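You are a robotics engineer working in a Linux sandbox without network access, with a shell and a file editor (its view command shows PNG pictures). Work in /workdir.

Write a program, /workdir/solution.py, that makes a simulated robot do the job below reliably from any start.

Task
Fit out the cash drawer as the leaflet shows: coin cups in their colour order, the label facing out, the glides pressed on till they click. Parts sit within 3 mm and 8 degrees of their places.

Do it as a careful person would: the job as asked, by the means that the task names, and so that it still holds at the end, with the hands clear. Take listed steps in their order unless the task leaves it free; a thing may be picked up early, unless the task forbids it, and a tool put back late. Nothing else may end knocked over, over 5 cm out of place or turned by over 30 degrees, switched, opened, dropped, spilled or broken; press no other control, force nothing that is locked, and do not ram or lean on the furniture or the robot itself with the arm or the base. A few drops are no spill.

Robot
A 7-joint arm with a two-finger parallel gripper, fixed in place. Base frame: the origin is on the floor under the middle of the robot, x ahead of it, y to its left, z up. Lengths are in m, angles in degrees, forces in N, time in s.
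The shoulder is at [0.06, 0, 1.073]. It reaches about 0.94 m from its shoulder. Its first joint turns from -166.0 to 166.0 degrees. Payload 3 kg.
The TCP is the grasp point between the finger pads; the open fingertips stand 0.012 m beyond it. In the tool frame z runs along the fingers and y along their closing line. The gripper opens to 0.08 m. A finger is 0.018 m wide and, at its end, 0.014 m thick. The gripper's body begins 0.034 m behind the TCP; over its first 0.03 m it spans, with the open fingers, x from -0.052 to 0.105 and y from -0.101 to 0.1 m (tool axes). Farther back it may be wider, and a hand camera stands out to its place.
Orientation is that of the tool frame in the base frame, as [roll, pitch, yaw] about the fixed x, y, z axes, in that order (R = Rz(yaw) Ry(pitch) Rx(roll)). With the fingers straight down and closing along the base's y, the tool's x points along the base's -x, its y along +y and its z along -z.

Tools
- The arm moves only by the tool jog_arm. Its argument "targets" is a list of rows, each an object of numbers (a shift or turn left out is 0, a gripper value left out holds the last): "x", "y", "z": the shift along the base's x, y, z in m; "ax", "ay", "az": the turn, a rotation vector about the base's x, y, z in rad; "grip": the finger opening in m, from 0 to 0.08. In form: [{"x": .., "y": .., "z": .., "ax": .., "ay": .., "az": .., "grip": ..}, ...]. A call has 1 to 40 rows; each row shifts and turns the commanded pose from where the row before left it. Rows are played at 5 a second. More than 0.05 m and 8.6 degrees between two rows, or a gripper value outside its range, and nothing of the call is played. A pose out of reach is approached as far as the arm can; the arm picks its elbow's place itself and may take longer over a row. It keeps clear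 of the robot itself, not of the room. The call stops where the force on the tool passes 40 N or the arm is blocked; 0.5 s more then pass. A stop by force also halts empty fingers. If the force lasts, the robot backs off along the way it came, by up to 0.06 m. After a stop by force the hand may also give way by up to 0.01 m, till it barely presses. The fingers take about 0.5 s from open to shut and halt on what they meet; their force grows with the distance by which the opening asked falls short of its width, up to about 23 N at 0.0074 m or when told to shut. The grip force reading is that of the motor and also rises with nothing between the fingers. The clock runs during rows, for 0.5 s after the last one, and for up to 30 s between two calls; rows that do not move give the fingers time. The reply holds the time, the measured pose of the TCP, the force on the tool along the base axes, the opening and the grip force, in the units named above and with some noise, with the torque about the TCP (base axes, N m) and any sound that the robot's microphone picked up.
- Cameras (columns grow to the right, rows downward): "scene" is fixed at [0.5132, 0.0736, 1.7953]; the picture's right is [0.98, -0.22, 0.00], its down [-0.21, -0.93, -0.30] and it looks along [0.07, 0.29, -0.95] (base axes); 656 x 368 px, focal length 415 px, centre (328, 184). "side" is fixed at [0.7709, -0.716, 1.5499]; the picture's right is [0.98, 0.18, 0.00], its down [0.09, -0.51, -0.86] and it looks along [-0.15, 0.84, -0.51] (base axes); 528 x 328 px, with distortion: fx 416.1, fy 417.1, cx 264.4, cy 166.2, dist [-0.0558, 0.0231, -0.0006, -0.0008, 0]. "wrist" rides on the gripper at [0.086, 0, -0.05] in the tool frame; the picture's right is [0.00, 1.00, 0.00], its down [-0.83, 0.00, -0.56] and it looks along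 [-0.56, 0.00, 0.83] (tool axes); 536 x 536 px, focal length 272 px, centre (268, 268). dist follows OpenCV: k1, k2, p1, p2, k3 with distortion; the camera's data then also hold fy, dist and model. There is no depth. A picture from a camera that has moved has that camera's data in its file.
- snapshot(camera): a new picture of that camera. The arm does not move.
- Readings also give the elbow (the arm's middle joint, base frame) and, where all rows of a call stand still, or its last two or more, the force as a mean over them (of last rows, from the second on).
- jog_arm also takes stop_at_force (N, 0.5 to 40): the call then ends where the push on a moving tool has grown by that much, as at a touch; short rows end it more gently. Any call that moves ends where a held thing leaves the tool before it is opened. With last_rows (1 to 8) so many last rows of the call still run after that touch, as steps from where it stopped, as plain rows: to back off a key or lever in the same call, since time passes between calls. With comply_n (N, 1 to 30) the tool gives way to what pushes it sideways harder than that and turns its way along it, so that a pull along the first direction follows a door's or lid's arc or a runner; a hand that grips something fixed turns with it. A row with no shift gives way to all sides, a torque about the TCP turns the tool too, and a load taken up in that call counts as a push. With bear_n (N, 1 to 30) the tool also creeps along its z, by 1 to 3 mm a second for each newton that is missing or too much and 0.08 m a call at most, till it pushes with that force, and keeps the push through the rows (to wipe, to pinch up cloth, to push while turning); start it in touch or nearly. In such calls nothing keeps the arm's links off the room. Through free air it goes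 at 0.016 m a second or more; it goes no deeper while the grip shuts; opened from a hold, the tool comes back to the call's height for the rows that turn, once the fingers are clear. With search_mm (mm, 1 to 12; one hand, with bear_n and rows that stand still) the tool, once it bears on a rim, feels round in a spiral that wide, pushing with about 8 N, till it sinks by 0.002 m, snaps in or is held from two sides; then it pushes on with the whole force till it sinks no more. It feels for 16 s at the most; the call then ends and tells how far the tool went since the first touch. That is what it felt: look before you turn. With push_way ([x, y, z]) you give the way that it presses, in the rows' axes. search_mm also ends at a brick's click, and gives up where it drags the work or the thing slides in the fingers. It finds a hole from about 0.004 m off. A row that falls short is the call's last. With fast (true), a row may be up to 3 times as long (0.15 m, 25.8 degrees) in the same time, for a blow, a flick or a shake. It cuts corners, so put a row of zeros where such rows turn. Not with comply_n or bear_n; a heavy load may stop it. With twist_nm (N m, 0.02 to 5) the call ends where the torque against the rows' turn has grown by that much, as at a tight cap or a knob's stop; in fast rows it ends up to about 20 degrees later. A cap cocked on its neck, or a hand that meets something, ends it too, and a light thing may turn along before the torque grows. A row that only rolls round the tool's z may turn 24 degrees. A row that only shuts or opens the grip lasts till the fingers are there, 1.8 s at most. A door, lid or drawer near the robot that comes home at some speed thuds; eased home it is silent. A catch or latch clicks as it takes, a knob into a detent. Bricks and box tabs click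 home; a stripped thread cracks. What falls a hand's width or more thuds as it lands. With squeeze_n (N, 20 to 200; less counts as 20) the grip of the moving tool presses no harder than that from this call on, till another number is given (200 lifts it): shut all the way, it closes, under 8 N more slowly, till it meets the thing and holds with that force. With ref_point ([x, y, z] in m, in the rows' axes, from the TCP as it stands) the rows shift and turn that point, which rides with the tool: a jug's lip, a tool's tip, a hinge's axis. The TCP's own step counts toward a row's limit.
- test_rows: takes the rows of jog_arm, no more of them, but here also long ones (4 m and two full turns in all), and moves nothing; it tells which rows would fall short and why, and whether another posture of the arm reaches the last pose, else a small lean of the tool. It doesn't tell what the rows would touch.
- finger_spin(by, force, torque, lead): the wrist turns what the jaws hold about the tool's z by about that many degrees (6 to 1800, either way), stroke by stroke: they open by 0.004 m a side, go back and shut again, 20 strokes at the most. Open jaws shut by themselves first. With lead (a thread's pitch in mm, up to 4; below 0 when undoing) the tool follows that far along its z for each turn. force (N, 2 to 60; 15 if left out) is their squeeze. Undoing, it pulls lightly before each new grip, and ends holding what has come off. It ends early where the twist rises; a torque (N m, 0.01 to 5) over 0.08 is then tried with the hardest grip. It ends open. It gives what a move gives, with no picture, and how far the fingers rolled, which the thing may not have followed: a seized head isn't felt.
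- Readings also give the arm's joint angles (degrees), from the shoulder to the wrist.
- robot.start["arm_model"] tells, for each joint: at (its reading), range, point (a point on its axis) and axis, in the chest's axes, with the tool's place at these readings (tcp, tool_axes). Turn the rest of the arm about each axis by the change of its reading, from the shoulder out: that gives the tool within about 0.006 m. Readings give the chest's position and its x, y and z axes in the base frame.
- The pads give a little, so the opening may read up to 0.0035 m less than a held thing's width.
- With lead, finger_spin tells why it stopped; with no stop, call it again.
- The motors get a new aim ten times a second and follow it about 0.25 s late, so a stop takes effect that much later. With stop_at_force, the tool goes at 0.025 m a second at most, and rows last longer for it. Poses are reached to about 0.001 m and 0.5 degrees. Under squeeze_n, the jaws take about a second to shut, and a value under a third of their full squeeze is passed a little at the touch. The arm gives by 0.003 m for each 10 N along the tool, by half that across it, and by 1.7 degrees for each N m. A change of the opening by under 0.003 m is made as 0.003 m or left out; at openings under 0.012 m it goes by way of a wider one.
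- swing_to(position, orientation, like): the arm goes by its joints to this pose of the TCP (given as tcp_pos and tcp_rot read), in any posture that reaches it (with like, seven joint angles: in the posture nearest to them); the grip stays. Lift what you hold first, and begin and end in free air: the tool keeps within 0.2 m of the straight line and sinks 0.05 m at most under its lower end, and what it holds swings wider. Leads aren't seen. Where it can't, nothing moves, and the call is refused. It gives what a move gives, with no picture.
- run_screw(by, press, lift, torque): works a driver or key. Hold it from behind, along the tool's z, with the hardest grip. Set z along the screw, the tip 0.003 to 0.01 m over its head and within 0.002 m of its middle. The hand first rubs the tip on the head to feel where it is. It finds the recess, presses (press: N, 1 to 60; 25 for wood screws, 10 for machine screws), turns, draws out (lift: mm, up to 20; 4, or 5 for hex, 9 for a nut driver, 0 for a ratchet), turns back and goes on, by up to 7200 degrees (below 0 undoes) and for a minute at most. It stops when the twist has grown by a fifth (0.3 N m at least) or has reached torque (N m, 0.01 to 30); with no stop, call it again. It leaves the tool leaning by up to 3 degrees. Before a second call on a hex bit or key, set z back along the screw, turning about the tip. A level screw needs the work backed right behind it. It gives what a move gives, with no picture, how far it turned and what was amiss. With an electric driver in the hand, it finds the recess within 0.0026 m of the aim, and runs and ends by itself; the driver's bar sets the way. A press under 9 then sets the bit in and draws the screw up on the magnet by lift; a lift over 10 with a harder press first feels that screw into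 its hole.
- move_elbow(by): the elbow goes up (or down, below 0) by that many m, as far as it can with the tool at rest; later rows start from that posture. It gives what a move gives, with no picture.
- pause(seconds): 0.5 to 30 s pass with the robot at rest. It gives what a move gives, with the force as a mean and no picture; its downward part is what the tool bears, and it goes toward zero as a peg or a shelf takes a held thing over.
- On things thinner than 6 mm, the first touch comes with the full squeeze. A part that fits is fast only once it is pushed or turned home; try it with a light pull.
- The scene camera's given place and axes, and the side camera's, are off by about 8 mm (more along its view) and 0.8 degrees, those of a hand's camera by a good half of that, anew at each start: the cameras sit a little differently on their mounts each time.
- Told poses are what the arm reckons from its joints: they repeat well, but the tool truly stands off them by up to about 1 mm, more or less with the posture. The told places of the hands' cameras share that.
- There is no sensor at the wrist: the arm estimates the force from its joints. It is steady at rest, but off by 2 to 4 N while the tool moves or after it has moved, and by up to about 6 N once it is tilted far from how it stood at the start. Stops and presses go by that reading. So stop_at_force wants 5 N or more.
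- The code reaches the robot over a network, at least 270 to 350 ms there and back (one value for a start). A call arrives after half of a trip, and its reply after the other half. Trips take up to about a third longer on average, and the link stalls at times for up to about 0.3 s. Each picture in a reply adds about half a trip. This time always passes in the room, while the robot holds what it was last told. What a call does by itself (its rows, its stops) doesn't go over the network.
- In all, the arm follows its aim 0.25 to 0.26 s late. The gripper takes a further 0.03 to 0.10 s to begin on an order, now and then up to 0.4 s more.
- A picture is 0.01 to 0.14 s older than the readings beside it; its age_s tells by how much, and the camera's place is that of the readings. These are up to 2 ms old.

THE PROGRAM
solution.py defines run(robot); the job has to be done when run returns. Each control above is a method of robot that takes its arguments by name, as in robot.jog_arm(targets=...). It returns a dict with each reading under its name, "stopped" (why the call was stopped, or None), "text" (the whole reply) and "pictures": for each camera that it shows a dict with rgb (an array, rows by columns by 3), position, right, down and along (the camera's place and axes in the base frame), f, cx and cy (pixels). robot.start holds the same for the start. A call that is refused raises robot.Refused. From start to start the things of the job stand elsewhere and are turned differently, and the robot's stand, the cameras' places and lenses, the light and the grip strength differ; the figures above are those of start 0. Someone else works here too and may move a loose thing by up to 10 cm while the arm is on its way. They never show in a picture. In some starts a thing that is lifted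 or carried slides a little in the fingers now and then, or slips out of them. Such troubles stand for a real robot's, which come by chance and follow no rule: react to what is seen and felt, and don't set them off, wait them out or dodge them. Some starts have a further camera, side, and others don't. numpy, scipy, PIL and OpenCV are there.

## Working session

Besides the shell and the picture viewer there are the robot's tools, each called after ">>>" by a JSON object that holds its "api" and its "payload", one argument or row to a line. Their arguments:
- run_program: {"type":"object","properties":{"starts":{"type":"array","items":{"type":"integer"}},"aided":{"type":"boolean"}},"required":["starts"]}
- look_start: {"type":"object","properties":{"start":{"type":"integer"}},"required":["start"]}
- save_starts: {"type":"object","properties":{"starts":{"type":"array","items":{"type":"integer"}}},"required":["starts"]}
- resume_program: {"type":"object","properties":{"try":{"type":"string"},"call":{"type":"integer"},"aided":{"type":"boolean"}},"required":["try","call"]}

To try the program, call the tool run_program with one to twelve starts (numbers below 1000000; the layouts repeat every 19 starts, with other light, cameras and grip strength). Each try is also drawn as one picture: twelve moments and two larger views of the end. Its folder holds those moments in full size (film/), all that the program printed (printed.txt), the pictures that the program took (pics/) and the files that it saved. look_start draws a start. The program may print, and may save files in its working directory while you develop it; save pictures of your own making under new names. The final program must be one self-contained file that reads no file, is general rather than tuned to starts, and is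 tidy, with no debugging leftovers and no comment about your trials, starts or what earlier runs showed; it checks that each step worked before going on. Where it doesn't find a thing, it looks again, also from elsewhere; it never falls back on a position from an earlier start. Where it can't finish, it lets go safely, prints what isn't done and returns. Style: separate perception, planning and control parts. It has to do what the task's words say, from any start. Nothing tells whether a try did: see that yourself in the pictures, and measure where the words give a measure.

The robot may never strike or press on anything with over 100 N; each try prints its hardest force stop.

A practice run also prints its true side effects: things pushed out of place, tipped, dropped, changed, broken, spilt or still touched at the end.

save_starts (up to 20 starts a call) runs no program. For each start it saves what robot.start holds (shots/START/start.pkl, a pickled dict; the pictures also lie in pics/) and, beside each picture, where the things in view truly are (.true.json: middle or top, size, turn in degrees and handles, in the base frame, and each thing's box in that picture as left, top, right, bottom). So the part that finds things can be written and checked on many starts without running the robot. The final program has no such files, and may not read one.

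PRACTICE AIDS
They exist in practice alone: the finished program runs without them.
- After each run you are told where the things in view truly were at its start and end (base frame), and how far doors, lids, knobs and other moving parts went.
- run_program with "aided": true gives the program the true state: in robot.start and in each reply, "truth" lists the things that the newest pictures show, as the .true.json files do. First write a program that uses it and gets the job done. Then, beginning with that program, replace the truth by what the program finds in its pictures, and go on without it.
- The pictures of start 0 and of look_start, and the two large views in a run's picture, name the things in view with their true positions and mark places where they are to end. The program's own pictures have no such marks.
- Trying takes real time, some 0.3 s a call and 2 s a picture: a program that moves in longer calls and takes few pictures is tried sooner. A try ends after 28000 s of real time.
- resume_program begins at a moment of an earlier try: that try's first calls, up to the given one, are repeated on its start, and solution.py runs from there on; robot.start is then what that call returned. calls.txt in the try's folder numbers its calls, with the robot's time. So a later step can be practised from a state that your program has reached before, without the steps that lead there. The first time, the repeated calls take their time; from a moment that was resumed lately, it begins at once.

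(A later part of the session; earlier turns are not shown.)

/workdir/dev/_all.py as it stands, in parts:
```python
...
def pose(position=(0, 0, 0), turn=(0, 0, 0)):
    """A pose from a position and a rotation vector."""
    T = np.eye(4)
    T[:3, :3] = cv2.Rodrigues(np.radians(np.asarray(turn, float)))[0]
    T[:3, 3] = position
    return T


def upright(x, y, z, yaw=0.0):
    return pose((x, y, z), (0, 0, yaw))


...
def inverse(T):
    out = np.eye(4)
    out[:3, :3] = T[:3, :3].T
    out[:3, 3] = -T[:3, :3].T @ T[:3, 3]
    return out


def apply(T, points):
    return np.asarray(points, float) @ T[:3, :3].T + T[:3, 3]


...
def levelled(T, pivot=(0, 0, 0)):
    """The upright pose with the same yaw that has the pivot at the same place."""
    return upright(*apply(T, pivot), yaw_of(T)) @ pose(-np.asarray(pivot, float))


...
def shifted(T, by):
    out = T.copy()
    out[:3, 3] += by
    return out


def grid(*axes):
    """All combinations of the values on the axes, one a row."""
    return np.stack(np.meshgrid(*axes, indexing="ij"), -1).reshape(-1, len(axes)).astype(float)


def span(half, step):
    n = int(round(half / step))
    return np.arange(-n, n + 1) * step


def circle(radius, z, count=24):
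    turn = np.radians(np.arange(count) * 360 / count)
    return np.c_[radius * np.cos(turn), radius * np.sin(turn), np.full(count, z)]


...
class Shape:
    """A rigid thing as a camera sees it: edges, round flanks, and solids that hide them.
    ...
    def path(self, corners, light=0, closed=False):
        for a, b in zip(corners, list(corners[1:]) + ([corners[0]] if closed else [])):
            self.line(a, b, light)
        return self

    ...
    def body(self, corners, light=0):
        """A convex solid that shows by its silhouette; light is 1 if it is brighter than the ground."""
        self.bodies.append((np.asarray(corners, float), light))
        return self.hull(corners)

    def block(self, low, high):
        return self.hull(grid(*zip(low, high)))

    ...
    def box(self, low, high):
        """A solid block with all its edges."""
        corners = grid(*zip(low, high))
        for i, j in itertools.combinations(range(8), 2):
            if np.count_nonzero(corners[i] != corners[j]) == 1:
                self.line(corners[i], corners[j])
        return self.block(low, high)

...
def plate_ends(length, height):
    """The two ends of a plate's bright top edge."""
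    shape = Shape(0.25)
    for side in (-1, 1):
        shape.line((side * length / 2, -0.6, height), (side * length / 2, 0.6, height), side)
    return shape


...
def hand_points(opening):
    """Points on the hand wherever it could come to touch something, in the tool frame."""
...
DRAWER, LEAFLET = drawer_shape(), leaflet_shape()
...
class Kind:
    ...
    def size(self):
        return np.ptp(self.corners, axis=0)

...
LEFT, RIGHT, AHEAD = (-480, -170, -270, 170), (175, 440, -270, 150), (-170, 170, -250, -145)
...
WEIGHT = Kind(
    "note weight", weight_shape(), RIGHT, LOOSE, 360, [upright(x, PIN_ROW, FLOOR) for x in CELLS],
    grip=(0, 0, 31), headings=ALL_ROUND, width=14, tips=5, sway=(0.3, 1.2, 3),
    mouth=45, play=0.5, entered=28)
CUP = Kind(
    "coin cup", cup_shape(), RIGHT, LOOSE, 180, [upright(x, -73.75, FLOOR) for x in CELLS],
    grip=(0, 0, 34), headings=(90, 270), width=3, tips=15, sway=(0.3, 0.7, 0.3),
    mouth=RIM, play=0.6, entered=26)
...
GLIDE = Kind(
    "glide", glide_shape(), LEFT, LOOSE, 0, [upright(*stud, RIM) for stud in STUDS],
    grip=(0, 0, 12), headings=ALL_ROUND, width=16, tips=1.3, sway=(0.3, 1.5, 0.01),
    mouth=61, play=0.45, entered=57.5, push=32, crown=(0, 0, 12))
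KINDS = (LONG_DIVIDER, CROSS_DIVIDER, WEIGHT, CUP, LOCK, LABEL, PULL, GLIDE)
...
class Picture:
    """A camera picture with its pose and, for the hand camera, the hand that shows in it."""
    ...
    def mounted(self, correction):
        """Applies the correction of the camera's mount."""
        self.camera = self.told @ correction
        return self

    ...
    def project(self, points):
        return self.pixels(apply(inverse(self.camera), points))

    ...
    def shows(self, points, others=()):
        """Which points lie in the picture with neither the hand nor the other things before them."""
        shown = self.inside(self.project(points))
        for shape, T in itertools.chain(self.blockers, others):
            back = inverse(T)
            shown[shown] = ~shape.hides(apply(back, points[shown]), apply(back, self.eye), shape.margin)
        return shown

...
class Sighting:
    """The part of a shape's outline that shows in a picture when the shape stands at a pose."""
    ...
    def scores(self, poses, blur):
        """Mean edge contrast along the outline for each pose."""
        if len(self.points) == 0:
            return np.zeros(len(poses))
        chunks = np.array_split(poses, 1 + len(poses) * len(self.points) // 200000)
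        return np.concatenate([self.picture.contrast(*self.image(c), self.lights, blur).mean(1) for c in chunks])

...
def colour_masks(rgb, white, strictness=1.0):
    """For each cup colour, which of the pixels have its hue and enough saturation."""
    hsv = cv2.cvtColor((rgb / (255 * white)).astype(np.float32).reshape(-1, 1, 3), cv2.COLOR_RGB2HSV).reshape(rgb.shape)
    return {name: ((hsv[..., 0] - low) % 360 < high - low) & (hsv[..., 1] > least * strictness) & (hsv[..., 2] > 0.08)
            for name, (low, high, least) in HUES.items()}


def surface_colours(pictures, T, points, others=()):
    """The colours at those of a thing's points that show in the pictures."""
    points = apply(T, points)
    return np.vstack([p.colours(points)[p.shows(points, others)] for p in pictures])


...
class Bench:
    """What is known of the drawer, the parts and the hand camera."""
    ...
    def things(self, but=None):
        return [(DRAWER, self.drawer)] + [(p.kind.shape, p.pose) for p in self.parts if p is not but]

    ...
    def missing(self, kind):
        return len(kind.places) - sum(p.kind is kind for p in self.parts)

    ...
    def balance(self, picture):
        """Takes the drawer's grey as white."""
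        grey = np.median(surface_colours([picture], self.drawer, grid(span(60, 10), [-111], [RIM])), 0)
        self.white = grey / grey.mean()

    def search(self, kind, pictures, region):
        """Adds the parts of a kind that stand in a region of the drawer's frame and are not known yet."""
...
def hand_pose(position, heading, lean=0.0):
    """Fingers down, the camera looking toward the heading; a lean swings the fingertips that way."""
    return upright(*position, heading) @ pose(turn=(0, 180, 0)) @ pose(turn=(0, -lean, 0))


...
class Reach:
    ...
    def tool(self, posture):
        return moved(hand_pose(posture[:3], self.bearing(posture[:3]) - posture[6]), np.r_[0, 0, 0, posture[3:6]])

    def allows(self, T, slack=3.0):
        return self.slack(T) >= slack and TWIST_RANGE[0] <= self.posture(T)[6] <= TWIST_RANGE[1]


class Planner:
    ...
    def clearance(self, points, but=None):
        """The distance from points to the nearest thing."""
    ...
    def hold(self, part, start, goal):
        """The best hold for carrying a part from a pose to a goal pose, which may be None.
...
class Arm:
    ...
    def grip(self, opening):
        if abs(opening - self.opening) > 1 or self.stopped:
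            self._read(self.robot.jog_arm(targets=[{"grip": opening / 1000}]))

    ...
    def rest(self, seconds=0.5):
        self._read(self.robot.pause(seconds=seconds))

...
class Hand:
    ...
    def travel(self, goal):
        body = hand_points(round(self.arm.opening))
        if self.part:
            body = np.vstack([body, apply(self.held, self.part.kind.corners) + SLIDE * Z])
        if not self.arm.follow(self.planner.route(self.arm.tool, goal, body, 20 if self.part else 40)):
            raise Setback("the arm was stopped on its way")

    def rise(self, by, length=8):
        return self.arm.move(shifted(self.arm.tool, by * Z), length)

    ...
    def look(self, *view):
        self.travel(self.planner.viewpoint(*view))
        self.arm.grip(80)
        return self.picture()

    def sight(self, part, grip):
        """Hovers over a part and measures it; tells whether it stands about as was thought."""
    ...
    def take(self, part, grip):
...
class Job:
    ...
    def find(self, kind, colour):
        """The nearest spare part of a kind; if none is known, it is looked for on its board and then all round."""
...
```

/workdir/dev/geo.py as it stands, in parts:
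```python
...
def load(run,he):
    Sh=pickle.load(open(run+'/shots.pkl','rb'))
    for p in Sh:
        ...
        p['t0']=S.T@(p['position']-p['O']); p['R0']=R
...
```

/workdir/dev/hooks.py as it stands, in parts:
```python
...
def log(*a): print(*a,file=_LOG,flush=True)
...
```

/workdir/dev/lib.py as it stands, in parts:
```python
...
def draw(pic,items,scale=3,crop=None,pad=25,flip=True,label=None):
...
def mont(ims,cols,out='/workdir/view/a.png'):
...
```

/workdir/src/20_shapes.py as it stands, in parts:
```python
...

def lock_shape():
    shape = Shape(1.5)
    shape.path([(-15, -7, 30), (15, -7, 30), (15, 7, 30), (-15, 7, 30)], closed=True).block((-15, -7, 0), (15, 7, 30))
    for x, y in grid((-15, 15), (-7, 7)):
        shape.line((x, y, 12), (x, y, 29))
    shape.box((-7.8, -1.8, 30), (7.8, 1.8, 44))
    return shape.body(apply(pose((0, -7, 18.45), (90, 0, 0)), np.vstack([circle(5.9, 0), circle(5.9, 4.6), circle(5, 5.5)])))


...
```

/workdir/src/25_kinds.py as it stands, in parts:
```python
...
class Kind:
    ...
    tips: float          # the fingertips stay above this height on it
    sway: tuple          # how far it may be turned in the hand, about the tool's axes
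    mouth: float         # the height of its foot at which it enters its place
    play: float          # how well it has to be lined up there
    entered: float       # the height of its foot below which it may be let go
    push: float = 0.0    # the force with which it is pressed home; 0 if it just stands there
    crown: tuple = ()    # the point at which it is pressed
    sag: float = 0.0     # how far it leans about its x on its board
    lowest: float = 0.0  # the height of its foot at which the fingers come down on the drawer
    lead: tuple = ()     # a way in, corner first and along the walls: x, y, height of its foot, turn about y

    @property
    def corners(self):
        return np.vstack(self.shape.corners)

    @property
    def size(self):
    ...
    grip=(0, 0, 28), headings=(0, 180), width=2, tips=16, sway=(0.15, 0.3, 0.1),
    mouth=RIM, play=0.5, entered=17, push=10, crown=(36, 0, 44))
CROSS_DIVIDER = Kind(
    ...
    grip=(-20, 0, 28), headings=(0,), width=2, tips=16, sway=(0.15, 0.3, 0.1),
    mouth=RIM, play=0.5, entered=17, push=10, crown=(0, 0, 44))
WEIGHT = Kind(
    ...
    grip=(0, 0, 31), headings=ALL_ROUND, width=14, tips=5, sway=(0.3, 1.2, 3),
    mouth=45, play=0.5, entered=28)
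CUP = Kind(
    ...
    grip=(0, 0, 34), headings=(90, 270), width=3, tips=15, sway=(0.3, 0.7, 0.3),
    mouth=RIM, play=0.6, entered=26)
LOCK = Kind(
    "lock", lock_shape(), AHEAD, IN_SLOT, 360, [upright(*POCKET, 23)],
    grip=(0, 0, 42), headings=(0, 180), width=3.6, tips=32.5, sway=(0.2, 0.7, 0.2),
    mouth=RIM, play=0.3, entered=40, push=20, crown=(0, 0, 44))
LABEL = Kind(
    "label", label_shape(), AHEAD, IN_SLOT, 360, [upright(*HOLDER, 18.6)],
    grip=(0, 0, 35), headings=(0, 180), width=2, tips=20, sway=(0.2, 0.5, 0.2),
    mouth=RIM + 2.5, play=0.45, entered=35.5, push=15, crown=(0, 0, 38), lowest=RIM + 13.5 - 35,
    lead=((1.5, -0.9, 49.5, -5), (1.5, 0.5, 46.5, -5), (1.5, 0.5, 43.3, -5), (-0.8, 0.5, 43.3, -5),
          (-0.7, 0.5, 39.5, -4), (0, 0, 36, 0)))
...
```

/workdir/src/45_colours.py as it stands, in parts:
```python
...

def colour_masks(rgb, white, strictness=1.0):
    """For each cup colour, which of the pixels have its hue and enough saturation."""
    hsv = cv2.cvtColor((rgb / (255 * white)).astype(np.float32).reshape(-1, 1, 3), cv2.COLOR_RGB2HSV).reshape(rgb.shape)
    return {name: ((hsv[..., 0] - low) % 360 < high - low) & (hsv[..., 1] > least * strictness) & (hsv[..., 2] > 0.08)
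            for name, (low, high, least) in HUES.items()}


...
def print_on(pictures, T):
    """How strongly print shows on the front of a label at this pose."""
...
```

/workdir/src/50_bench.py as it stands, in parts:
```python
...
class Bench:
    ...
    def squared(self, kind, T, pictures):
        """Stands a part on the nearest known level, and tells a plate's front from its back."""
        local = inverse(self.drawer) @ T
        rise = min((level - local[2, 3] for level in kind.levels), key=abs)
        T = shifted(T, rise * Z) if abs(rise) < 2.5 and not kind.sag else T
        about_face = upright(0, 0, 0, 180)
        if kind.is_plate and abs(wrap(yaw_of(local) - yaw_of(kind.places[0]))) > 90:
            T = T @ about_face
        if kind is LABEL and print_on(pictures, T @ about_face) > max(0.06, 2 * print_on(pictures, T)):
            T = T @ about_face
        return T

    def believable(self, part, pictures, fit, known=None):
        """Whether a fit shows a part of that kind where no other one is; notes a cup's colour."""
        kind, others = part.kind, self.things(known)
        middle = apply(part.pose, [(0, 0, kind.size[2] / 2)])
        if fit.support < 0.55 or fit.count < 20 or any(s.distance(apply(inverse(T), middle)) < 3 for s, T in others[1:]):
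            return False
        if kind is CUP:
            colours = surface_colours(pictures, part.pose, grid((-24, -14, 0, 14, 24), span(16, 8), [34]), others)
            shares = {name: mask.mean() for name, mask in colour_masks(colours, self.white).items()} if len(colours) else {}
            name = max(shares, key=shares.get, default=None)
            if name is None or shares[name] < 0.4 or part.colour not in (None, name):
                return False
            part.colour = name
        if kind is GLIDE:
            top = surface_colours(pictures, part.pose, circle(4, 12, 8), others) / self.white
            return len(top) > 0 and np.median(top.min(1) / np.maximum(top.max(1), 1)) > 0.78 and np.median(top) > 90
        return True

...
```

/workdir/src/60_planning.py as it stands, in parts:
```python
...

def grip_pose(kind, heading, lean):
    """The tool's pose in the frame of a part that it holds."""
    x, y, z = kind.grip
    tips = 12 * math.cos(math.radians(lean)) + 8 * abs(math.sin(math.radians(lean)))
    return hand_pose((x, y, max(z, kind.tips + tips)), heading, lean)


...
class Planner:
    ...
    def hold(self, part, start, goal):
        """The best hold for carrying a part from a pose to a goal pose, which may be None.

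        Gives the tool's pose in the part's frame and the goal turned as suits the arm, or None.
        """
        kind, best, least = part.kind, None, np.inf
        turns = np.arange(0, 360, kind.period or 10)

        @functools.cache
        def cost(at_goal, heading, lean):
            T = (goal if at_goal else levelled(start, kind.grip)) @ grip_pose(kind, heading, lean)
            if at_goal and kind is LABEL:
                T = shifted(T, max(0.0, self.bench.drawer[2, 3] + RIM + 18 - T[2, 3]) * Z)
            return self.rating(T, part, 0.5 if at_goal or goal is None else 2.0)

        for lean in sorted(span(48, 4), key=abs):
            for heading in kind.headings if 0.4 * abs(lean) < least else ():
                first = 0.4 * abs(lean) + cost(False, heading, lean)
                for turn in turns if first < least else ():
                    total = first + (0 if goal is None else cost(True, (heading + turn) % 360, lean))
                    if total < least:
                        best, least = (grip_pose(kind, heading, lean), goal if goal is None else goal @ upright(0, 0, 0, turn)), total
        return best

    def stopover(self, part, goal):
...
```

```bash
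cd /workdir && python dev/sm.py 019; nproc; free -g
```

```text
019_start7 calls 95 t 225 snaps 0 presses 0 [0,0] ed: the long divider can't be gripped where it is. Not fitted: 1 long divider, 3 cross dividers, 4 note weights, 4 coin cups, 1 lock, 1 label, 1 pull, 4 glides.
      41:fetch the long divider can't be gripped where it is
      48:fetch the long divider can't be gripped where it is
      55:fetch the long divider can't be gripped where it is
      68:fetch the long divider can't be gripped where it is
      81:fetch the long divider can't be gripped where it is
      94:fetch the long divider can't be gripped where it is
019_start8 calls 509 t 1014 snaps 4 presses 11 [-0.58,-0.13] The drawer is fitted out.
      212:stopover
      232:SECURE note weight False [-0.25 -0.35  0.5  -0.   -0.   11.91]
019_start9 calls 487 t 948 snaps 4 presses 11 [0.07,0.82] The drawer is fitted out.
      216:stopover
019_start12 calls 508 t 1009 snaps 4 presses 11 [-0.62,0.38] The drawer is fitted out.
      150:stopover
      300:SECURE coin cup False [0. 0. 0. 0. 0. 0.]
019_start13 calls 441 t 928 snaps 0 presses 5 [-0.18,17.25] Stopped: no lock was found. Not fitted: 1 lock, 1 label, 1 pull, 4 glides.
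      220:note weight 2 touches
      373:slide lock -2.6  est-true [-0.63 -5.82  0.05] tilt 1
      377:feel lock
      378:lock 8 touches
      385:SECURE lock False [0. 0. 0. 0. 0. 0.]
      389:sight the lock is not where it was
      397:fetch the lock can't be gripped where it is
019_start15 calls 454 t 1025 snaps 0 presses 4 [0.71,1.0] Stopped: no lock was found. Not fitted: 1 lock, 1 label, 1 pull, 4 glides.
      SURVEY ('yellow', 'red', 'green', 'blue') 18
      146:SLIP note weight  68.51] 
      146:travel the arm was stopped on its way
      146:lower the arm was stopped on its way
      213:stopover
      236:sight the note weight is not where it was
      262:stopover
      390:SLIP lock 133.11] 
      390:travel the arm was stopped on its way
      390:lower the arm was stopped on its way
      410:fetch the lock can't be gripped where it is
2
               total        used        free      shared  buff/cache   available
Mem:               3           0           3           0           0           3
Swap:              0           0           0
```

```bash
cd /workdir/dev && cat > reg.py <<'E'
from lib import *
def truths(shots):
    seen={}
    for d in shots:
        tr=d.get('truth') or []
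        L=tr if isinstance(tr,list) else sum([v for v in tr.values() if isinstance(v,list)],[])
        for t in L:
            if isinstance(t,dict) and 'centre' in t: seen[(t['name'],tuple(np.round(t['centre'],2)))]=t
    return list(seen.values())
def survey(run):
    R=pickle.load(open(f'/workdir/runs/{run}/data.pkl','rb'))
    W=[d for d in R['shots'] if d['camera']=='wrist'][:12]
    P=[Picture(d,d['tool'],d['opening']).mounted(R['mount']) for d in W]
    b=Bench(P[0]); b.drawer=R['drawer']; b.mount=R['mount']; P=P[2:]; b.balance(P[0])
    pics={AHEAD:[P[0],P[1],P[9]],RIGHT:[P[3],P[4]],LEFT:[P[6],P[7]],LEAFLET:[P[5]]}
    return b,pics,truths(W[2:])
def check(b,L):
    out=[f'MISSING {k.name}' for k in KINDS if b.missing(k)]
    for p in b.parts:
        c=p.kind.corners; mid=apply(p.pose,(c.min(0)+c.max(0))/2)
        M=[t for t in L if p.kind.name.split()[-1] in t['name']]
        if not M: continue
        t=min(M,key=lambda t:np.linalg.norm(1000*np.array(t['centre'])-mid)); e=(mid-1000*np.array(t['centre']))@b.drawer[:3,:3]
        if np.linalg.norm(e)>3 or p.colour and p.colour not in t['name']: out.append(f'{p.kind.name} {p.colour or ""} {e.round(1)}')
    return out
if __name__=='__main__':
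    runs=sys.argv[1:] or [r for r in sorted(os.listdir('/workdir/runs')) if r>='015' and os.path.exists(f'/workdir/runs/{r}/data.pkl') and r[:3]!='018']
    for run in runs:
        b,pics,L=survey(run)
        for k in KINDS: b.search(k,pics[k.store],k.store)
        print(run,len(L),check(b,L),flush=True)
E
time python reg.py
```

```text
015_start0 16 ['glide  [ 70.  -26.5  -0.4]', 'glide  [114.3 -17.1  -0.4]', 'glide  [140.7 238.9  -0.4]']
015_start20 16 ['glide  [117.1 -72.2  -0.1]', 'glide  [-1.5 73.9 -0.1]', 'glide  [108.9 199.5  -0.1]']
015_start21 16 ['note weight  [-1.9 -2.6 -0.6]', 'glide  [-8.2 37.8 -1.1]', 'glide  [102.6 157.6  -1.1]', 'glide  [ 12.1 165.8  -1.1]']
015_start22 16 ['glide  [  7.5 171.   -0.6]', 'glide  [104.7 225.4  -0.6]', 'glide  [-5.7 49.5 -0.6]']
015_start25 16 ['cross divider  [-1.   3.  -0.7]', 'glide  [ -0.2 -44.8  -0.7]', 'glide  [ -2.7 122.6  -0.7]', 'glide  [ 135.2 -139.6   -0.7]']
015_start4 16 ['cross divider  [-1.3  5.  -0.2]', 'glide  [ 12.  -76.5  -0.2]', 'glide  [ 0.4 60.8 -0.2]', 'glide  [ -4.9 109.3  -0.2]']
016_start11 16 ['pull  [-1.   2.2 -2.1]', 'glide  [-93.8 179.3  -0.6]', 'glide  [-31.1 264.1  -0.6]', 'glide  [ 42.2 282.4  -0.6]']
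017_start1 16 ['glide  [116.3 -73.5  -0.7]', 'glide  [-2.2 72.5 -0.7]', 'glide  [108.  198.5  -0.7]']
017_start11 16 ['pull  [-0.9  2.5 -2.2]', 'glide  [-31.1 264.   -1.1]', 'glide  [-93.8 179.6  -1.1]', 'glide  [ 42.3 282.   -1.1]']
017_start2 16 ['glide  [101.9 158.9  -0.3]', 'glide  [-8.9 39.1 -0.3]', 'glide  [ 11.2 167.4  -0.3]']
017_start3 16 ['glide  [-5.6 49.1 -1. ]', 'glide  [104.3 224.6  -1. ]', 'glide  [  7.7 170.   -1. ]']
017_start5 16 ['glide  [ 95.7 -95.   -1. ]', 'glide  [10.5 68.9 -1. ]', 'glide  [109.3 164.   -1. ]']
017_start6 16 ['glide  [ -1.1 122.9  -1. ]', 'glide  [ 136.3 -138.6   -1. ]', 'glide  [  1.5 -44.2  -1. ]']
019_start12 16 ['glide  [ 100.  -177.8   -1.2]', 'glide  [62.8 85.2 -1.2]', 'glide  [ -9.2 -56.2  -1.2]']
019_start13 16 ['lock  [ 0.1  5.3 -0.6]', 'glide  [-41.8  19.5  -0.6]', 'glide  [-45.7 287.8  -0.6]', 'glide  [-123.6  167.5   -0.6]']
019_start15 16 ['MISSING coin cup', 'long divider  [-2.6 -1.2 -1.3]', 'cross divider  [-2.6 -1.1 -1.3]', 'note weight  [-3.6  1.9 -0.9]', 'pull  [-1.4  2.  -2.2]', 'glide  [-105.7  202.9   -1.3]', 'glide  [-46.7 252.2  -1.3]', 'glide  [-114.6   63.7   -1.3]']
019_start7 16 ['cross divider  [  0.5 -19.9  -1.3]', 'note weight  [ 3.5  0.1 -0.8]', 'note weight  [ 3.  -0.4 -0.8]', 'note weight  [ 3.3 -0.4 -0.8]', 'glide  [  4.7 118.1  -1.3]', 'glide  [ 5.  56.4 -1.3]', 'glide  [112.5 -63.6  -1.3]']
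019_start8 16 ['pull  [-0.9  2.7 -1.6]', 'glide  [ 82.5 196.5   0.1]', 'glide  [12.2 70.8  0.1]', 'glide  [150.5 -55.9   0.1]']
019_start9 16 ['glide  [  -5.5 -108.4   -1.3]', 'glide  [151.2  85.7  -1.3]', 'glide  [  12.2 -170.9   -1.3]']
real	7m5.308s
user	10m10.569s
sys	0m1.698s
```

```bash
cd /workdir/dev && sed -i "s/if np.linalg.norm(e)>3 or/if np.linalg.norm(e)>4 and p.kind is not GLIDE or/" reg.py && cat > q1.py <<'E'
from reg import *
b,pics,L=survey('019_start7'); P=pics[LEFT]
for k in KINDS[:2]: b.search(k,P,k.store)
for p in b.parts:
    print(p.kind.name,(inverse(b.drawer)@p.pose)[:3,3])
    al=span(30,2); poses=np.array([p.pose@pose(a*X) for a in al])
    for pic in P:
        print(' all ',(100*Sighting(pic,p.kind.shape,p.pose,b.things(p)).scores(poses,0.8)).round().astype(int))
        print(' ends',(100*Sighting(pic,plate_ends(*p.kind.size[::2]),p.pose,b.things(p)).scores(poses,0.8)).round().astype(int))
mont([draw(pic,[(p.kind.shape,p.pose) for p in b.parts[1:2]],3,pad=40) for pic in P],2)
E
python q1.py
```

```text
long divider [-332.38  -52.38    5.  ]
 all  [61 61 62 63 63 64 65 65 66 67 68 68 70 72 74 77 76 75 73 71 70 70 70 70 69 69 68 68 67 66 66]
 ends [ 0 14 18 17 16 18 19 20 15  4  1  1  0  3  9 36  0  0 13 38  0  1  0  1  1  0  1  2  1  1  1]
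 all  [62 63 63 64 64 65 66 66 66 67 67 68 70 72 78 81 80 75 72 70 69 68 68 67 66 66 65 65 64 64 63]
 ends [ 0  0  0  0  4  6  6 32  0  2  0  1  1  1  1 52 20 14  2  1  1  2  1  0  4  1 23 42 32  0  0]
cross divider [-292.24  -54.45    5.  ]
 all  [67 67 68 69 69 68 67 67 67 66 65 65 64 65 65 65 71 67 63 70 70 70 69 68 67 67 66 65 64 64 63]
 ends [ 0  0  1  1  8  1  0  0  0  1  0  0  1  0  3 28  0  0  0  0  0  0  0  0  0  3  0  0  0  0 32]
 all  [68 69 70 71 72 73 74 75 76 77 77 78 79 80 84 86 83 79 78 78 77 76 76 75 75 74 74 73 72 71 70]
 ends [ 0  0  0  1  1  1  1  2  0  0  0  0  0  0 18 29  0  0  0  0  0  0  0  0  0  0  0  0  0  0  0]
cross divider [-251.97  -74.41    5.  ]
 all  [55 56 57 58 59 60 61 61 61 62 62 62 62 62 64 67 66 63 64 64 64 64 64 64 66 65 63 62 61 60 59]
 ends [ 3 37  0  1  0  1  0  0  0  0  0  0  0  0  0  0  0 25 21  0 20  0  0  0  0 23  2  8 10  4  0]
 all  [61 61 62 63 64 65 66 68 69 70 71 72 73 74 75 75 76 77 78 79 79 79 79 80 83 85 83 81 80 80 79]
 ends [ 1  1  1  2  2  3 36 16  0  0  0  1 32 39 12  0  0  0  2 10 12  0  0  0 10 45  0  1  0  0  0]
cross divider [-211.83  -54.12    5.  ]
 all  [55 56 57 57 57 58 58 59 59 59 59 60 61 62 62 66 62 61 60 59 58 57 57 56 55 55 54 53 52 52 51]
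 ends [ 0  0  0  3  0  1  0  0  0  0  0  1  0  0  1 21 13  5  0  1  0  1  0  1  0 25 44 21  9 22 38]
 all  [69 70 71 71 72 73 73 74 75 75 75 77 78 79 80 80 78 77 76 75 74 74 73 73 72 71 71 70 69 69 68]
 ends [ 0  1  0  0  0  0  0  0  0  1  0  2  0  0  9 17  1  1  4  0  0  9  0  0  0  0  1  4  0  0  0]
```

View /workdir/view/a.png

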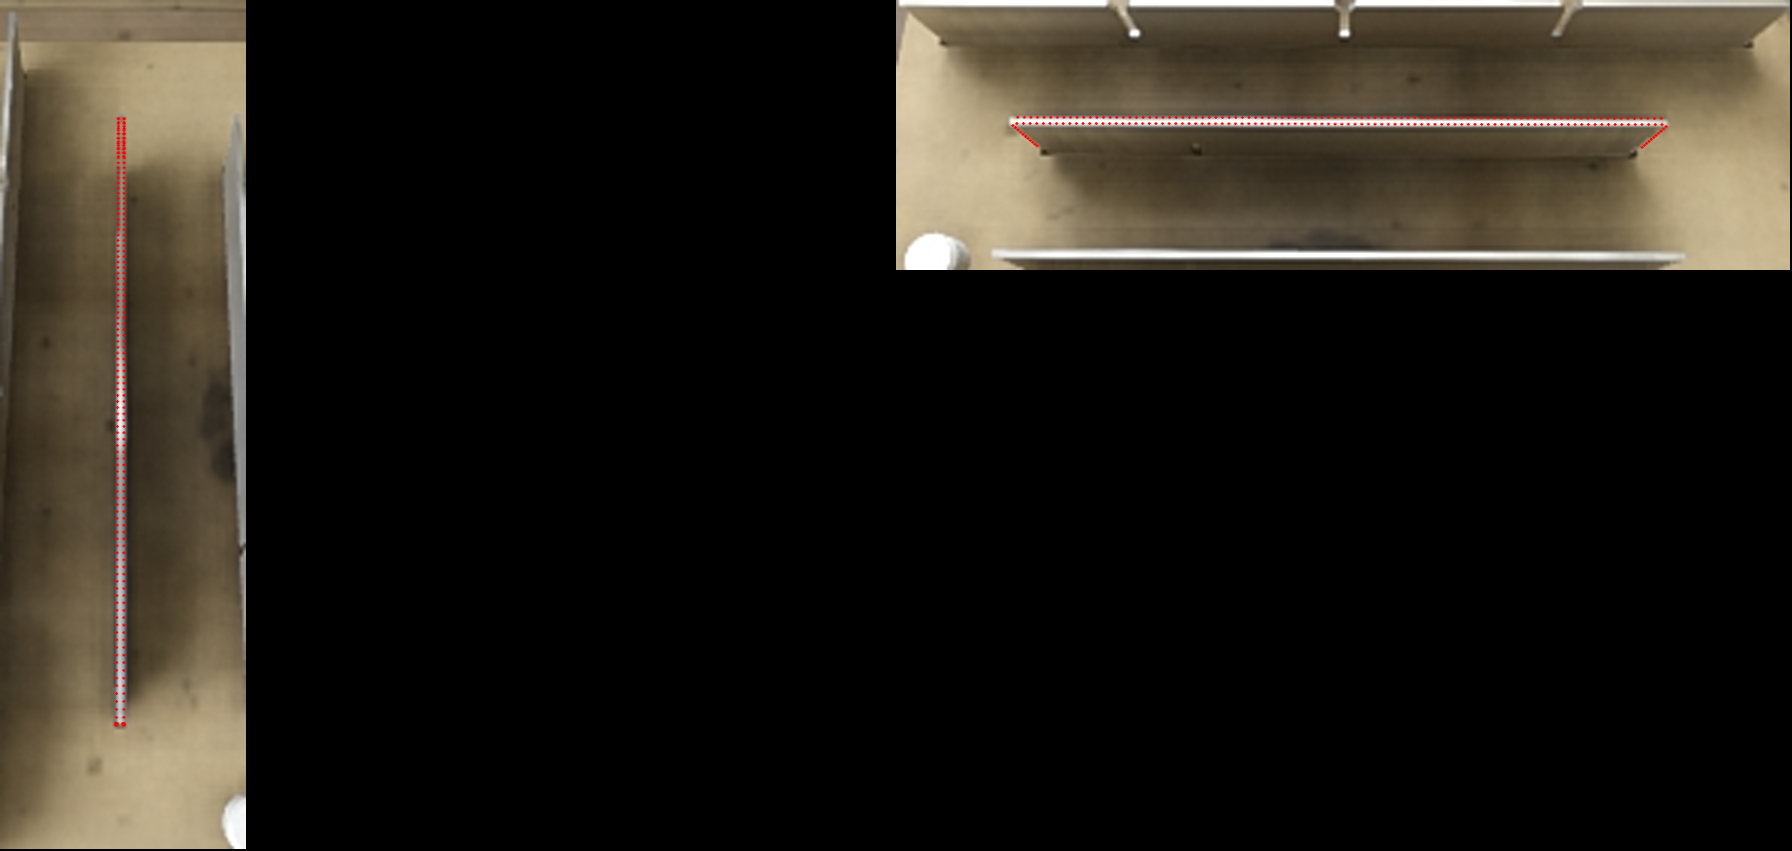

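```bash
cd /workdir/dev && cat > q2.py <<'E'
from reg import *
runs=[r for r in sorted(os.listdir('/workdir/runs')) if r>='015' and os.path.exists(f'/workdir/runs/{r}/data.pkl') and r[:3]!='018']
bar=Shape(1.0).body(apply(pose((0, -7, 18.45), (90, 0, 0)), np.vstack([circle(5.9, 0), circle(5.9, 4.6), circle(5, 5.5)]))).block((-15, -7, 0), (15, 7, 30))
for run in runs:
    b,pics,L=survey(run)
    R=pickle.load(open(f'/workdir/runs/{run}/data.pkl','rb')); d=[d for d in R['shots'] if d.get('parts')][0]
    T=[T for n,T,f in d['parts'] if n=='lock'][0]
    out=[]
    for TT in (T,T@upright(0,0,0,180)):
        S=[Sighting(p,bar,TT,b.things()) for p in pics[AHEAD]]
        out.append([(round(float(s.scores(TT[None],0.8)[0]),2),len(s.points)) for s in S])
    print(run,out)
    t=[t for t in L if 'green' in t['name']][0]
    T=upright(*(1000*np.array(t['centre'])-22.8*Z),[v for a,v in t.items() if 'turn' in a or 'yaw' in a][0])
    c=surface_colours(pics[RIGHT],T,grid((-24, -14, 0, 14, 24), span(16, 8), [34]))
    hsv=cv2.cvtColor((c/(255*b.white)).astype(np.float32).reshape(-1,1,3),cv2.COLOR_RGB2HSV)[:,0]
    print('    green',b.white,np.percentile(hsv,(20,50,80),axis=0).T.round(2).tolist(),{k:round(m.mean(),2) for k,m in colour_masks(c,b.white).items() if m.any()})
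E
python q2.py
```

```text
015_start0 [[(0.55, 27), (0.4, 46), (0.0, 7)], [(0.42, 46), (0.37, 17), (0.09, 46)]]
    green [1.03 0.99 0.98] [[114.01, 120.8, 124.08], [0.55, 0.69, 0.79], [0.07, 0.09, 0.19]] {'green': np.float64(0.62)}
015_start20 [[(0.52, 26), (0.53, 46), (0.17, 2)], [(0.33, 35), (0.49, 17), (0.1, 46)]]
    green [0.95 1.   1.05] [[123.03, 125.57, 128.32], [0.59, 0.7, 0.77], [0.07, 0.1, 0.18]] {'green': np.float64(0.66)}
015_start21 [[(0.56, 24), (0.47, 46), (0.13, 9)], [(0.46, 45), (0.49, 16), (0.16, 46)]]
    green [0.97 1.   1.04] [[121.68, 124.95, 126.89], [0.52, 0.64, 0.73], [0.08, 0.11, 0.24]] {'green': np.float64(0.8)}
015_start22 [[(0.47, 26), (0.45, 46), (0.0, 5)], [(0.43, 45), (0.55, 16), (0.04, 46)]]
    green [1.01 1.   0.99] [[116.84, 120.38, 122.05], [0.56, 0.69, 0.78], [0.06, 0.1, 0.17]] {'green': np.float64(0.66)}
015_start25 [[(0.43, 43), (0.44, 46), (0.0, 0)], [(0.2, 26), (0.47, 17), (0.04, 46)]]
    green [0.94 1.   1.06] [[122.93, 125.99, 127.89], [0.55, 0.69, 0.76], [0.07, 0.1, 0.17]] {'green': np.float64(0.7)}
015_start4 [[(0.44, 26), (0.39, 46), (0.0, 7)], [(0.41, 45), (0.45, 17), (0.07, 46)]]
    green [0.97 0.99 1.04] [[120.18, 124.77, 127.04], [0.56, 0.69, 0.78], [0.07, 0.09, 0.16]] {'green': np.float64(0.66)}
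016_start11 [[(0.53, 26), (0.48, 46), (0.0, 0)], [(0.44, 46), (0.45, 17), (0.14, 46)]]
    green [0.96 1.   1.04] [[117.81, 124.06, 126.99], [0.55, 0.68, 0.8], [0.06, 0.08, 0.17]] {'green': np.float64(0.54)}
017_start1 [[(0.52, 27), (0.42, 46), (0.0, 0)], [(0.46, 46), (0.45, 16), (0.13, 46)]]
    green [0.97 0.99 1.03] [[122.37, 123.96, 125.87], [0.53, 0.71, 0.8], [0.06, 0.09, 0.16]] {'green': np.float64(0.58)}
017_start11 [[(0.6, 26), (0.46, 46), (0.0, 0)], [(0.42, 44), (0.41, 16), (0.13, 46)]]
    green [0.96 1.   1.04] [[120.65, 123.56, 126.83], [0.52, 0.68, 0.8], [0.07, 0.09, 0.17]] {'green': np.float64(0.64)}
017_start2 [[(0.53, 27), (0.65, 46), (0.13, 8)], [(0.44, 45), (0.51, 16), (0.12, 46)]]
    green [0.98 1.   1.02] [[118.35, 121.51, 123.84], [0.52, 0.61, 0.66], [0.08, 0.1, 0.19]] {'green': np.float64(0.72)}
017_start3 [[(0.43, 26), (0.39, 46), (0.06, 9)], [(0.44, 45), (0.47, 17), (0.14, 46)]]
    green [0.98 0.99 1.03] [[119.23, 124.18, 127.67], [0.56, 0.66, 0.74], [0.07, 0.1, 0.18]] {'green': np.float64(0.64)}
017_start5 [[(0.35, 46), (0.42, 46), (0.06, 9)], [(0.26, 27), (0.47, 16), (0.08, 46)]]
    green [0.96 0.99 1.05] [[119.82, 123.59, 125.61], [0.54, 0.69, 0.78], [0.06, 0.09, 0.17]] {'green': np.float64(0.54)}
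017_start6 [[(0.44, 45), (0.45, 46), (0.0, 0)], [(0.19, 27), (0.48, 16), (0.11, 46)]]
    green [0.96 1.   1.05] [[123.81, 126.31, 128.36], [0.56, 0.68, 0.78], [0.06, 0.08, 0.21]] {'green': np.float64(0.54)}
019_start12 [[(0.6, 27), (0.48, 46), (0.0, 0)], [(0.44, 45), (0.48, 16), (0.13, 46)]]
    green [1.   0.99 1.01] [[119.57, 119.87, 124.1], [0.54, 0.69, 0.78], [0.07, 0.08, 0.16]] {'green': np.float64(0.5)}
019_start13 [[(0.42, 46), (0.41, 17), (0.11, 46)], [(0.47, 26), (0.42, 46), (0.0, 0)]]
    green [1.04 0.98 0.98] [[115.54, 119.4, 121.68], [0.54, 0.65, 0.74], [0.06, 0.09, 0.19]] {'green': np.float64(0.56)}
019_start15 [[(0.48, 30), (0.54, 46), (0.0, 8)], [(0.22, 28), (0.41, 16), (0.11, 46)]]
    green [0.94 0.98 1.07] [[121.85, 125.91, 128.84], [0.65, 0.73, 0.82], [0.05, 0.07, 0.14]] {'green': np.float64(0.46)}
019_start7 [[(0.49, 28), (0.48, 46), (0.22, 9)], [(0.32, 35), (0.46, 16), (0.09, 46)]]
    green [0.96 1.   1.03] [[121.58, 124.7, 126.9], [0.51, 0.61, 0.73], [0.1, 0.14, 0.38]] {'green': np.float64(0.98)}
019_start8 [[(0.56, 26), (0.41, 46), (0.0, 0)], [(0.34, 35), (0.53, 16), (0.09, 46)]]
    green [0.98 1.   1.02] [[118.92, 122.79, 124.64], [0.53, 0.7, 0.81], [0.05, 0.08, 0.13]] {'green': np.float64(0.54)}
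019_start9 [[(0.48, 26), (0.5, 46), (0.22, 2)], [(0.51, 45), (0.55, 17), (0.09, 46)]]
    green [0.97 1.   1.03] [[118.58, 123.07, 125.89], [0.57, 0.69, 0.78], [0.07, 0.09, 0.17]] {'green': np.float64(0.64)}
```

```bash
cd /workdir && python - <<'E'
import re
def sub(f,a,b):
    s=open(f).read(); assert s.count(a)==1,(f,a,s.count(a)); open(f,'w').write(s.replace(a,b))
# colours
sub('src/45_colours.py','def colour_masks(rgb, white, strictness=1.0):','def colour_masks(rgb, white, strictness=1.0, darkest=0.08):')
sub('src/45_colours.py','(hsv[..., 2] > 0.08)','(hsv[..., 2] > darkest)')
sub('src/50_bench.py','colour_masks(colours, self.white).items()} if len(colours) else {}','colour_masks(colours, self.white, 1.0, 0.03).items() if mask.size}')
# lock barrel
sub('src/20_shapes.py','''def lock_shape():
    shape = Shape(1.5)
    shape.path([(-15, -7, 30), (15, -7, 30), (15, 7, 30), (-15, 7, 30)], closed=True).block((-15, -7, 0), (15, 7, 30))
''','''def barrel_shape():
    """The lock's barrel, with the lock's body as a bare solid."""
    barrel = np.vstack([circle(5.9, 0), circle(5.9, 4.6), circle(5, 5.5)])
    return Shape(1.5).body(apply(pose((0, -7, 18.45), (90, 0, 0)), barrel)).block((-15, -7, 0), (15, 7, 30))


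def lock_shape():
    shape = barrel_shape().path([(-15, -7, 30), (15, -7, 30), (15, 7, 30), (-15, 7, 30)], closed=True)
''')
sub('src/20_shapes.py','''    shape.box((-7.8, -1.8, 30), (7.8, 1.8, 44))
    return shape.body(apply(pose((0, -7, 18.45), (90, 0, 0)), np.vstack([circle(5.9, 0), circle(5.9, 4.6), circle(5, 5.5)])))
''','''    return shape.box((-7.8, -1.8, 30), (7.8, 1.8, 44))
''')
sub('src/50_bench.py','''        """Stands a part on the nearest known level, and tells a plate's front from its back."""
''','''        """Stands a part on the nearest known level, finds a plate's ends, and tells front from back."""
''')
sub('src/50_bench.py','''        if kind is LABEL and print_on(pictures, T @ about_face) > max(0.06, 2 * print_on(pictures, T)):
            T = T @ about_face
        return T
''','''        if kind is LABEL and print_on(pictures, T @ about_face) > max(0.06, 2 * print_on(pictures, T)):
            T = T @ about_face
        if kind is LOCK:
            T = max(T, T @ about_face, key=lambda T: faintest(pictures, barrel_shape(), T, self.things()))
        if kind.is_long:
            poses = np.array([T @ pose(along * X) for along in span(30, 0.5)])
            T = poses[sum(Sighting(p, kind.shape, T, self.things()).scores(poses, 0.8) for p in pictures).argmax()]
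        return T
''')
s=open('src/35_search.py').read()
s+='''

def faintest(pictures, shape, T, others):
    """The least contrast that a shape's outline has in those of the pictures that should show most of it."""
    sightings = [Sighting(picture, shape, T, others) for picture in pictures]
    return min((s.scores(T[None], 0.8)[0] for s in sightings if len(s.points) >= 24), default=0.25)
'''
open('src/35_search.py','w').write(s)
# higher grips
sub('src/25_kinds.py','''    lowest: float = 0.0  #''','''    leeway: float = 0.0  # how much higher it may be gripped where there is little room
    lowest: float = 0.0  #''')
sub('src/25_kinds.py','entered=17, push=10, crown=(36, 0, 44))','entered=17, push=10, crown=(36, 0, 44), leeway=12)')
sub('src/25_kinds.py','entered=17, push=10, crown=(0, 0, 44))','entered=17, push=10, crown=(0, 0, 44), leeway=12)')
sub('src/25_kinds.py','play=0.6, entered=26)','play=0.6, entered=26, leeway=6)')
sub('src/25_kinds.py','play=0.5, entered=28)','play=0.5, entered=28, leeway=4)')
sub('src/60_planning.py','def grip_pose(kind, heading, lean):','def grip_pose(kind, heading, lean, higher=0.0):')
sub('src/60_planning.py','max(z, kind.tips + tips))','max(z + higher, kind.tips + tips))')
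sub('src/60_planning.py','''        def cost(at_goal, heading, lean):
            T = (goal if at_goal else levelled(start, kind.grip)) @ grip_pose(kind, heading, lean)
''','''        def cost(at_goal, *grip):
            T = (goal if at_goal else levelled(start, kind.grip)) @ grip_pose(kind, *grip)
''')
sub('src/60_planning.py','''        for lean in sorted(span(48, 4), key=abs):
            for heading in kind.headings if 0.4 * abs(lean) < least else ():
                first = 0.4 * abs(lean) + cost(False, heading, lean)
                for turn in turns if first < least else ():
                    total = first + (0 if goal is None else cost(True, (heading + turn) % 360, lean))
                    if total < least:
                        best, least = (grip_pose(kind, heading, lean), goal if goal is None else goal @ upright(0, 0, 0, turn)), total
        return best
''','''        for price, *way in sorted((0.4 * abs(lean) + higher, lean, higher) for lean in span(48, 4) for higher in {0, kind.leeway}):
            for heading in kind.headings if price < least else ():
                first = price + cost(False, heading, *way)
                for turn in turns if first < least else ():
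                    total = first + (0 if goal is None else cost(True, (heading + turn) % 360, *way))
                    if total < least:
                        best, least = (grip_pose(kind, heading, *way), goal if goal is None else goal @ upright(0, 0, 0, turn)), total
        return best
''')
E
cd dev && python reg.py 019_start7 019_start13 019_start15 015_start4 015_start25 017_start5 & cd /workdir/dev; sleep 3; python f3.py 7 12 13 15; wait
```

```text
7 16 weight0:0/9/2.8 weight1:0/9/3.0 weight2:0/9/3.0 weight3:0/9/2.9 lock0:0/9/2.5 label0:0/9/-10.7 glide0:0/9/1.4
12 16 weight0:20/9/2.5 weight1:0/9/3.0 weight2:0/9/3.0 weight3:4/9/2.5 lock0:0/9/2.5 label0:0/9/-10.7 glide0:0/9/1.4
13 16 weight0:0/6/2.8 weight1:0/9/3.0 weight2:0/9/3.0 weight3:0/9/2.8 lock0:0/9/2.5 label0:0/9/-10.7 glide0:0/9/1.4
019_start7 16 []
15 16 weight0:8/9/2.5 weight2:S20>8/9/0.8 weight3:S32>12/9/2.4 cup2:20/6/6.0 lock0:0/9/2.5 label0:0/9/-10.7 glide0:8/9/1.8
019_start13 16 []
019_start15 16 ['note weight  [-3.6  1.9 -0.9]']
015_start4 16 []
015_start25 16 []
017_start5 16 []
```

```bash
cd /workdir && cat dev/x_label.py dev/build.sh; python - <<'E'
import pickle
R=pickle.load(open('/workdir/runs/019_start15/data.pkl','rb'))
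d=R['shots'][-1]; t=d['truth']; print(type(t), t[:2] if isinstance(t,list) else t)
for d in R['shots'][-14:]:
    print([ (x['centre'],x.get('tilt'),x.get('turn')) for x in d['truth'] if 'lock' in x['name']])
E
```

```text
def _run(robot):
    job=_restore(robot,'017_start11',62,'label'); hand,arm=job.hand,job.arm; place=LABEL.places[0]
    PATH=[(55,1.5,-0.8,-5),(48,1.5,0.5,-5),(43.3,1.5,0.5,-5),(43.3,-0.8,0.5,-5),(39.5,-0.7,0.5,-4),(36,0,0,0)]
    for ex,ey in [(0,0),(.5,0),(-.5,0),(1,0),(-1,0),(0,.6),(0,-.6),(.7,.6),(-.7,-.6),(.7,-.6),(-.7,.6),(0,0),(1.5,0),(-1.5,0),(0,-1.1),(0,1.1)]:
        hand.travel(job.bench.drawer@shifted(place,(71-place[2,3])*Z)@inverse(hand.held))
        drawer=hand.measure()
        poses=[drawer@place@pose((x+ex,y+ey,h-place[2,3]),(0,t,0))@inverse(hand.held) for h,x,y,t in PATH]
        ok=hand.approach(poses[0],(5,0)) and hand.line_up(poses[0],0.5)
        ok2=arm.follow([T for a,b in zip([arm.tool]+poses[1:],poses[1:]) for T in steps(a,b,1.0,1.5)],stop_at_force=12)
        h1=hand.height(); hand.sink(hand.height()-31.5)
        log('RES',ex,ey,ok,ok2,round(h1,1),round(hand.height(),1),_six(inverse(drawer@place)@arm.tool@hand.held),arm.force)
        hand.rise(60-hand.height(),3)
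#!/bin/bash
# build.sh [final]
cd /workdir
python - "$@" <<'P'
import glob,sys
s='\n\n'.join(open(f).read().rstrip('\n')+'\n' for f in sorted(glob.glob('src/[0-9]*.py')))
if 'final' not in sys.argv:
    import os
    h=open('dev/hooks.py').read()
    s+=h.replace('#MORE',open('dev/more.py').read() if os.path.exists('dev/more.py') else '')
    for f in sys.argv[1:]: s+='\n'+open(f).read()
compile(s,'solution.py','exec'); open('solution.py','w').write(s); print(len(s.split('\n')),'lines')
P
<class 'list'> [{'name': 'long divider', 'centre': [0.616, 0.39, 0.768], 'size': [0.284, 0.002, 0.044], 'yaw': -45.0, 'tilt': 0, 'foot_top_z': [0.746, 0.79]}, {'name': 'cross divider', 'centre': [0.598, 0.474, 0.768], 'size': [0.198, 0.002, 0.044], 'yaw': 45.0, 'tilt': 0, 'foot_top_z': [0.746, 0.79]}]
[([0.622, 0.237, 0.75], 90, None)]
[([0.622, 0.237, 0.75], 90, None)]
[([0.622, 0.237, 0.75], 90, None)]
[([0.622, 0.237, 0.75], 90, None)]
[([0.622, 0.237, 0.75], 90, None)]
[([0.622, 0.237, 0.75], 90, None)]
[([0.622, 0.237, 0.75], 90, None)]
[([0.622, 0.237, 0.75], 90, None)]
[([0.622, 0.237, 0.75], 90, None)]
[([0.622, 0.237, 0.75], 90, None)]
[([0.622, 0.237, 0.75], 90, None)]
[([0.622, 0.237, 0.75], 90, None)]
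[([0.622, 0.237, 0.75], 90, None)]
[([0.622, 0.237, 0.75], 90, None)]
```

View /workdir/start0/pics/000_scene.png

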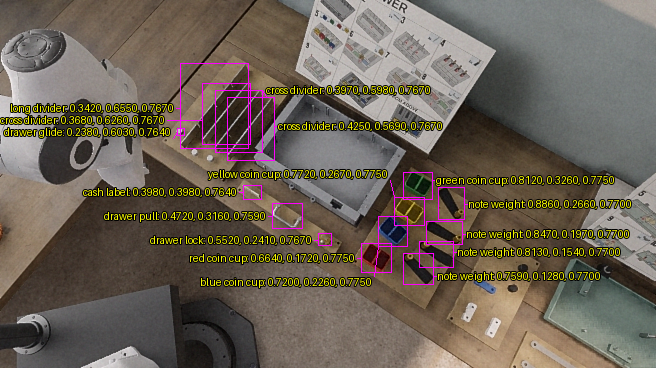

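```bash
cd /workdir/dev && cat > q3.py <<'E'
from reg import *
b,pics,L=survey('019_start15')
xs,ys=np.arange(-560,560,1.),np.arange(260,-380,-1.)
G=np.stack(np.meshgrid(xs,ys),-1); pts=apply(b.drawer,np.dstack([G,np.full(G.shape[:2],10)]).reshape(-1,3))
out=np.zeros((len(pts),3)); best=np.full(len(pts),1e9)
for p in pics[RIGHT]+pics[LEFT]+pics[AHEAD]:
    d=np.linalg.norm(pts-p.eye,axis=1); ok=p.shows(pts)&(d<best)&(apply(inverse(p.camera),pts)[:,2]>10); px=p.project(pts[ok]).round().astype(int); out[ok]=p.rgb[px[:,1],px[:,0]]; best[ok]=d[ok]
im=out.reshape(*G.shape[:2],3).astype(np.uint8)[...,::-1].copy()
for x in range(-500,501,100):
    for y in range(-300,201,100): cv2.circle(im,(x+560,260-y),2,(0,0,255),-1)
cv2.imwrite('/workdir/view/a.png',im); print(apply(inverse(b.drawer),[60,0,1073]))
E
python q3.py
```

```text
[-117.43 -714.87  334.31]
```

View /workdir/view/a.png

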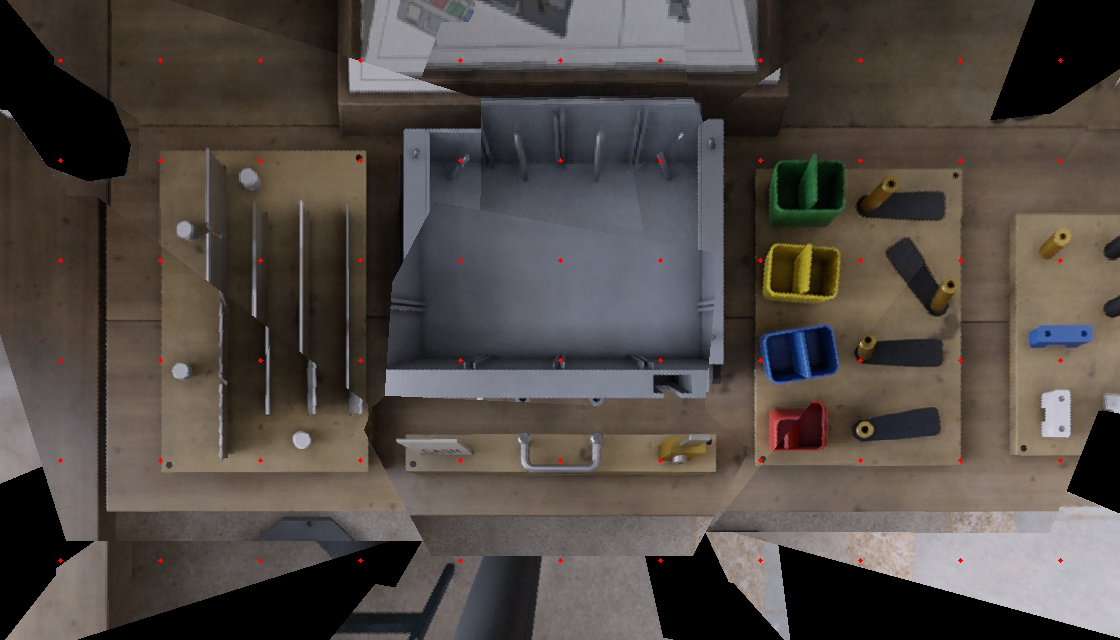

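```bash
cd /workdir && cat > dev/x_drop.py <<'E'
def _run(robot):
    job=Job(robot); job.survey(); hand,arm,b=job.hand,job.arm,job.bench
    rng=np.random.default_rng(int(abs(b.drawer[0,3])*10)%1000)
    plan=[(WEIGHT,(-70,30)),(WEIGHT,None),(WEIGHT,None),(CUP,(80,20)),(CUP,None),(CUP,None),(CUP,(290,150)),(GLIDE,(-300,170)),(GLIDE,None),(GLIDE,(0,-60)),(GLIDE,None),(LOCK,(-430,-120))]
    for kind,at in plan:
        try:
            part=job.find(kind,None); h=job.planner.hold(part,part.pose,None)
            if not h: part.fitted=True; continue
            hand.sight(part,h[0]); hand.take(part,h[0])
            loc=apply(inverse(b.drawer),arm.tool[:3,3]); xy=at or loc[:2]
            for _ in range(200):
                T=b.drawer@hand_pose((*xy,100),rng.uniform(0,360),rng.uniform(25,50))
                T=shifted(T,(b.drawer[2,3]+88-apply(T@hand.held,kind.corners)[:,2].min())*Z)
                if job.reach.allows(T,10) and job.planner.clearance(apply(T,hand_points(30)),part)>10 and job.planner.clearance(apply(T@hand.held,kind.corners),part)>10: break
            else: T=shifted(arm.tool,70*Z)
            hand.travel(T); arm.grip(kind.opening+10); hand.part=None; arm.rest(1.0)
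            part.fitted=True; part.pose=b.drawer@upright(0,0,-500); log('DROPPED',kind.name,xy)
        except Setback as e:
            log('ERR',e); hand.part=None; part.fitted=True; arm.grip(40); hand.rise(40)
    for x,y in ((300,-60),(0,40),(-325,-50)):
        for heading in (90,10 if x>0 else 180): hand.look((x,y,20),heading,280,-15)
E
dev/build.sh dev/x_drop.py
```

```text
1715 lines
```

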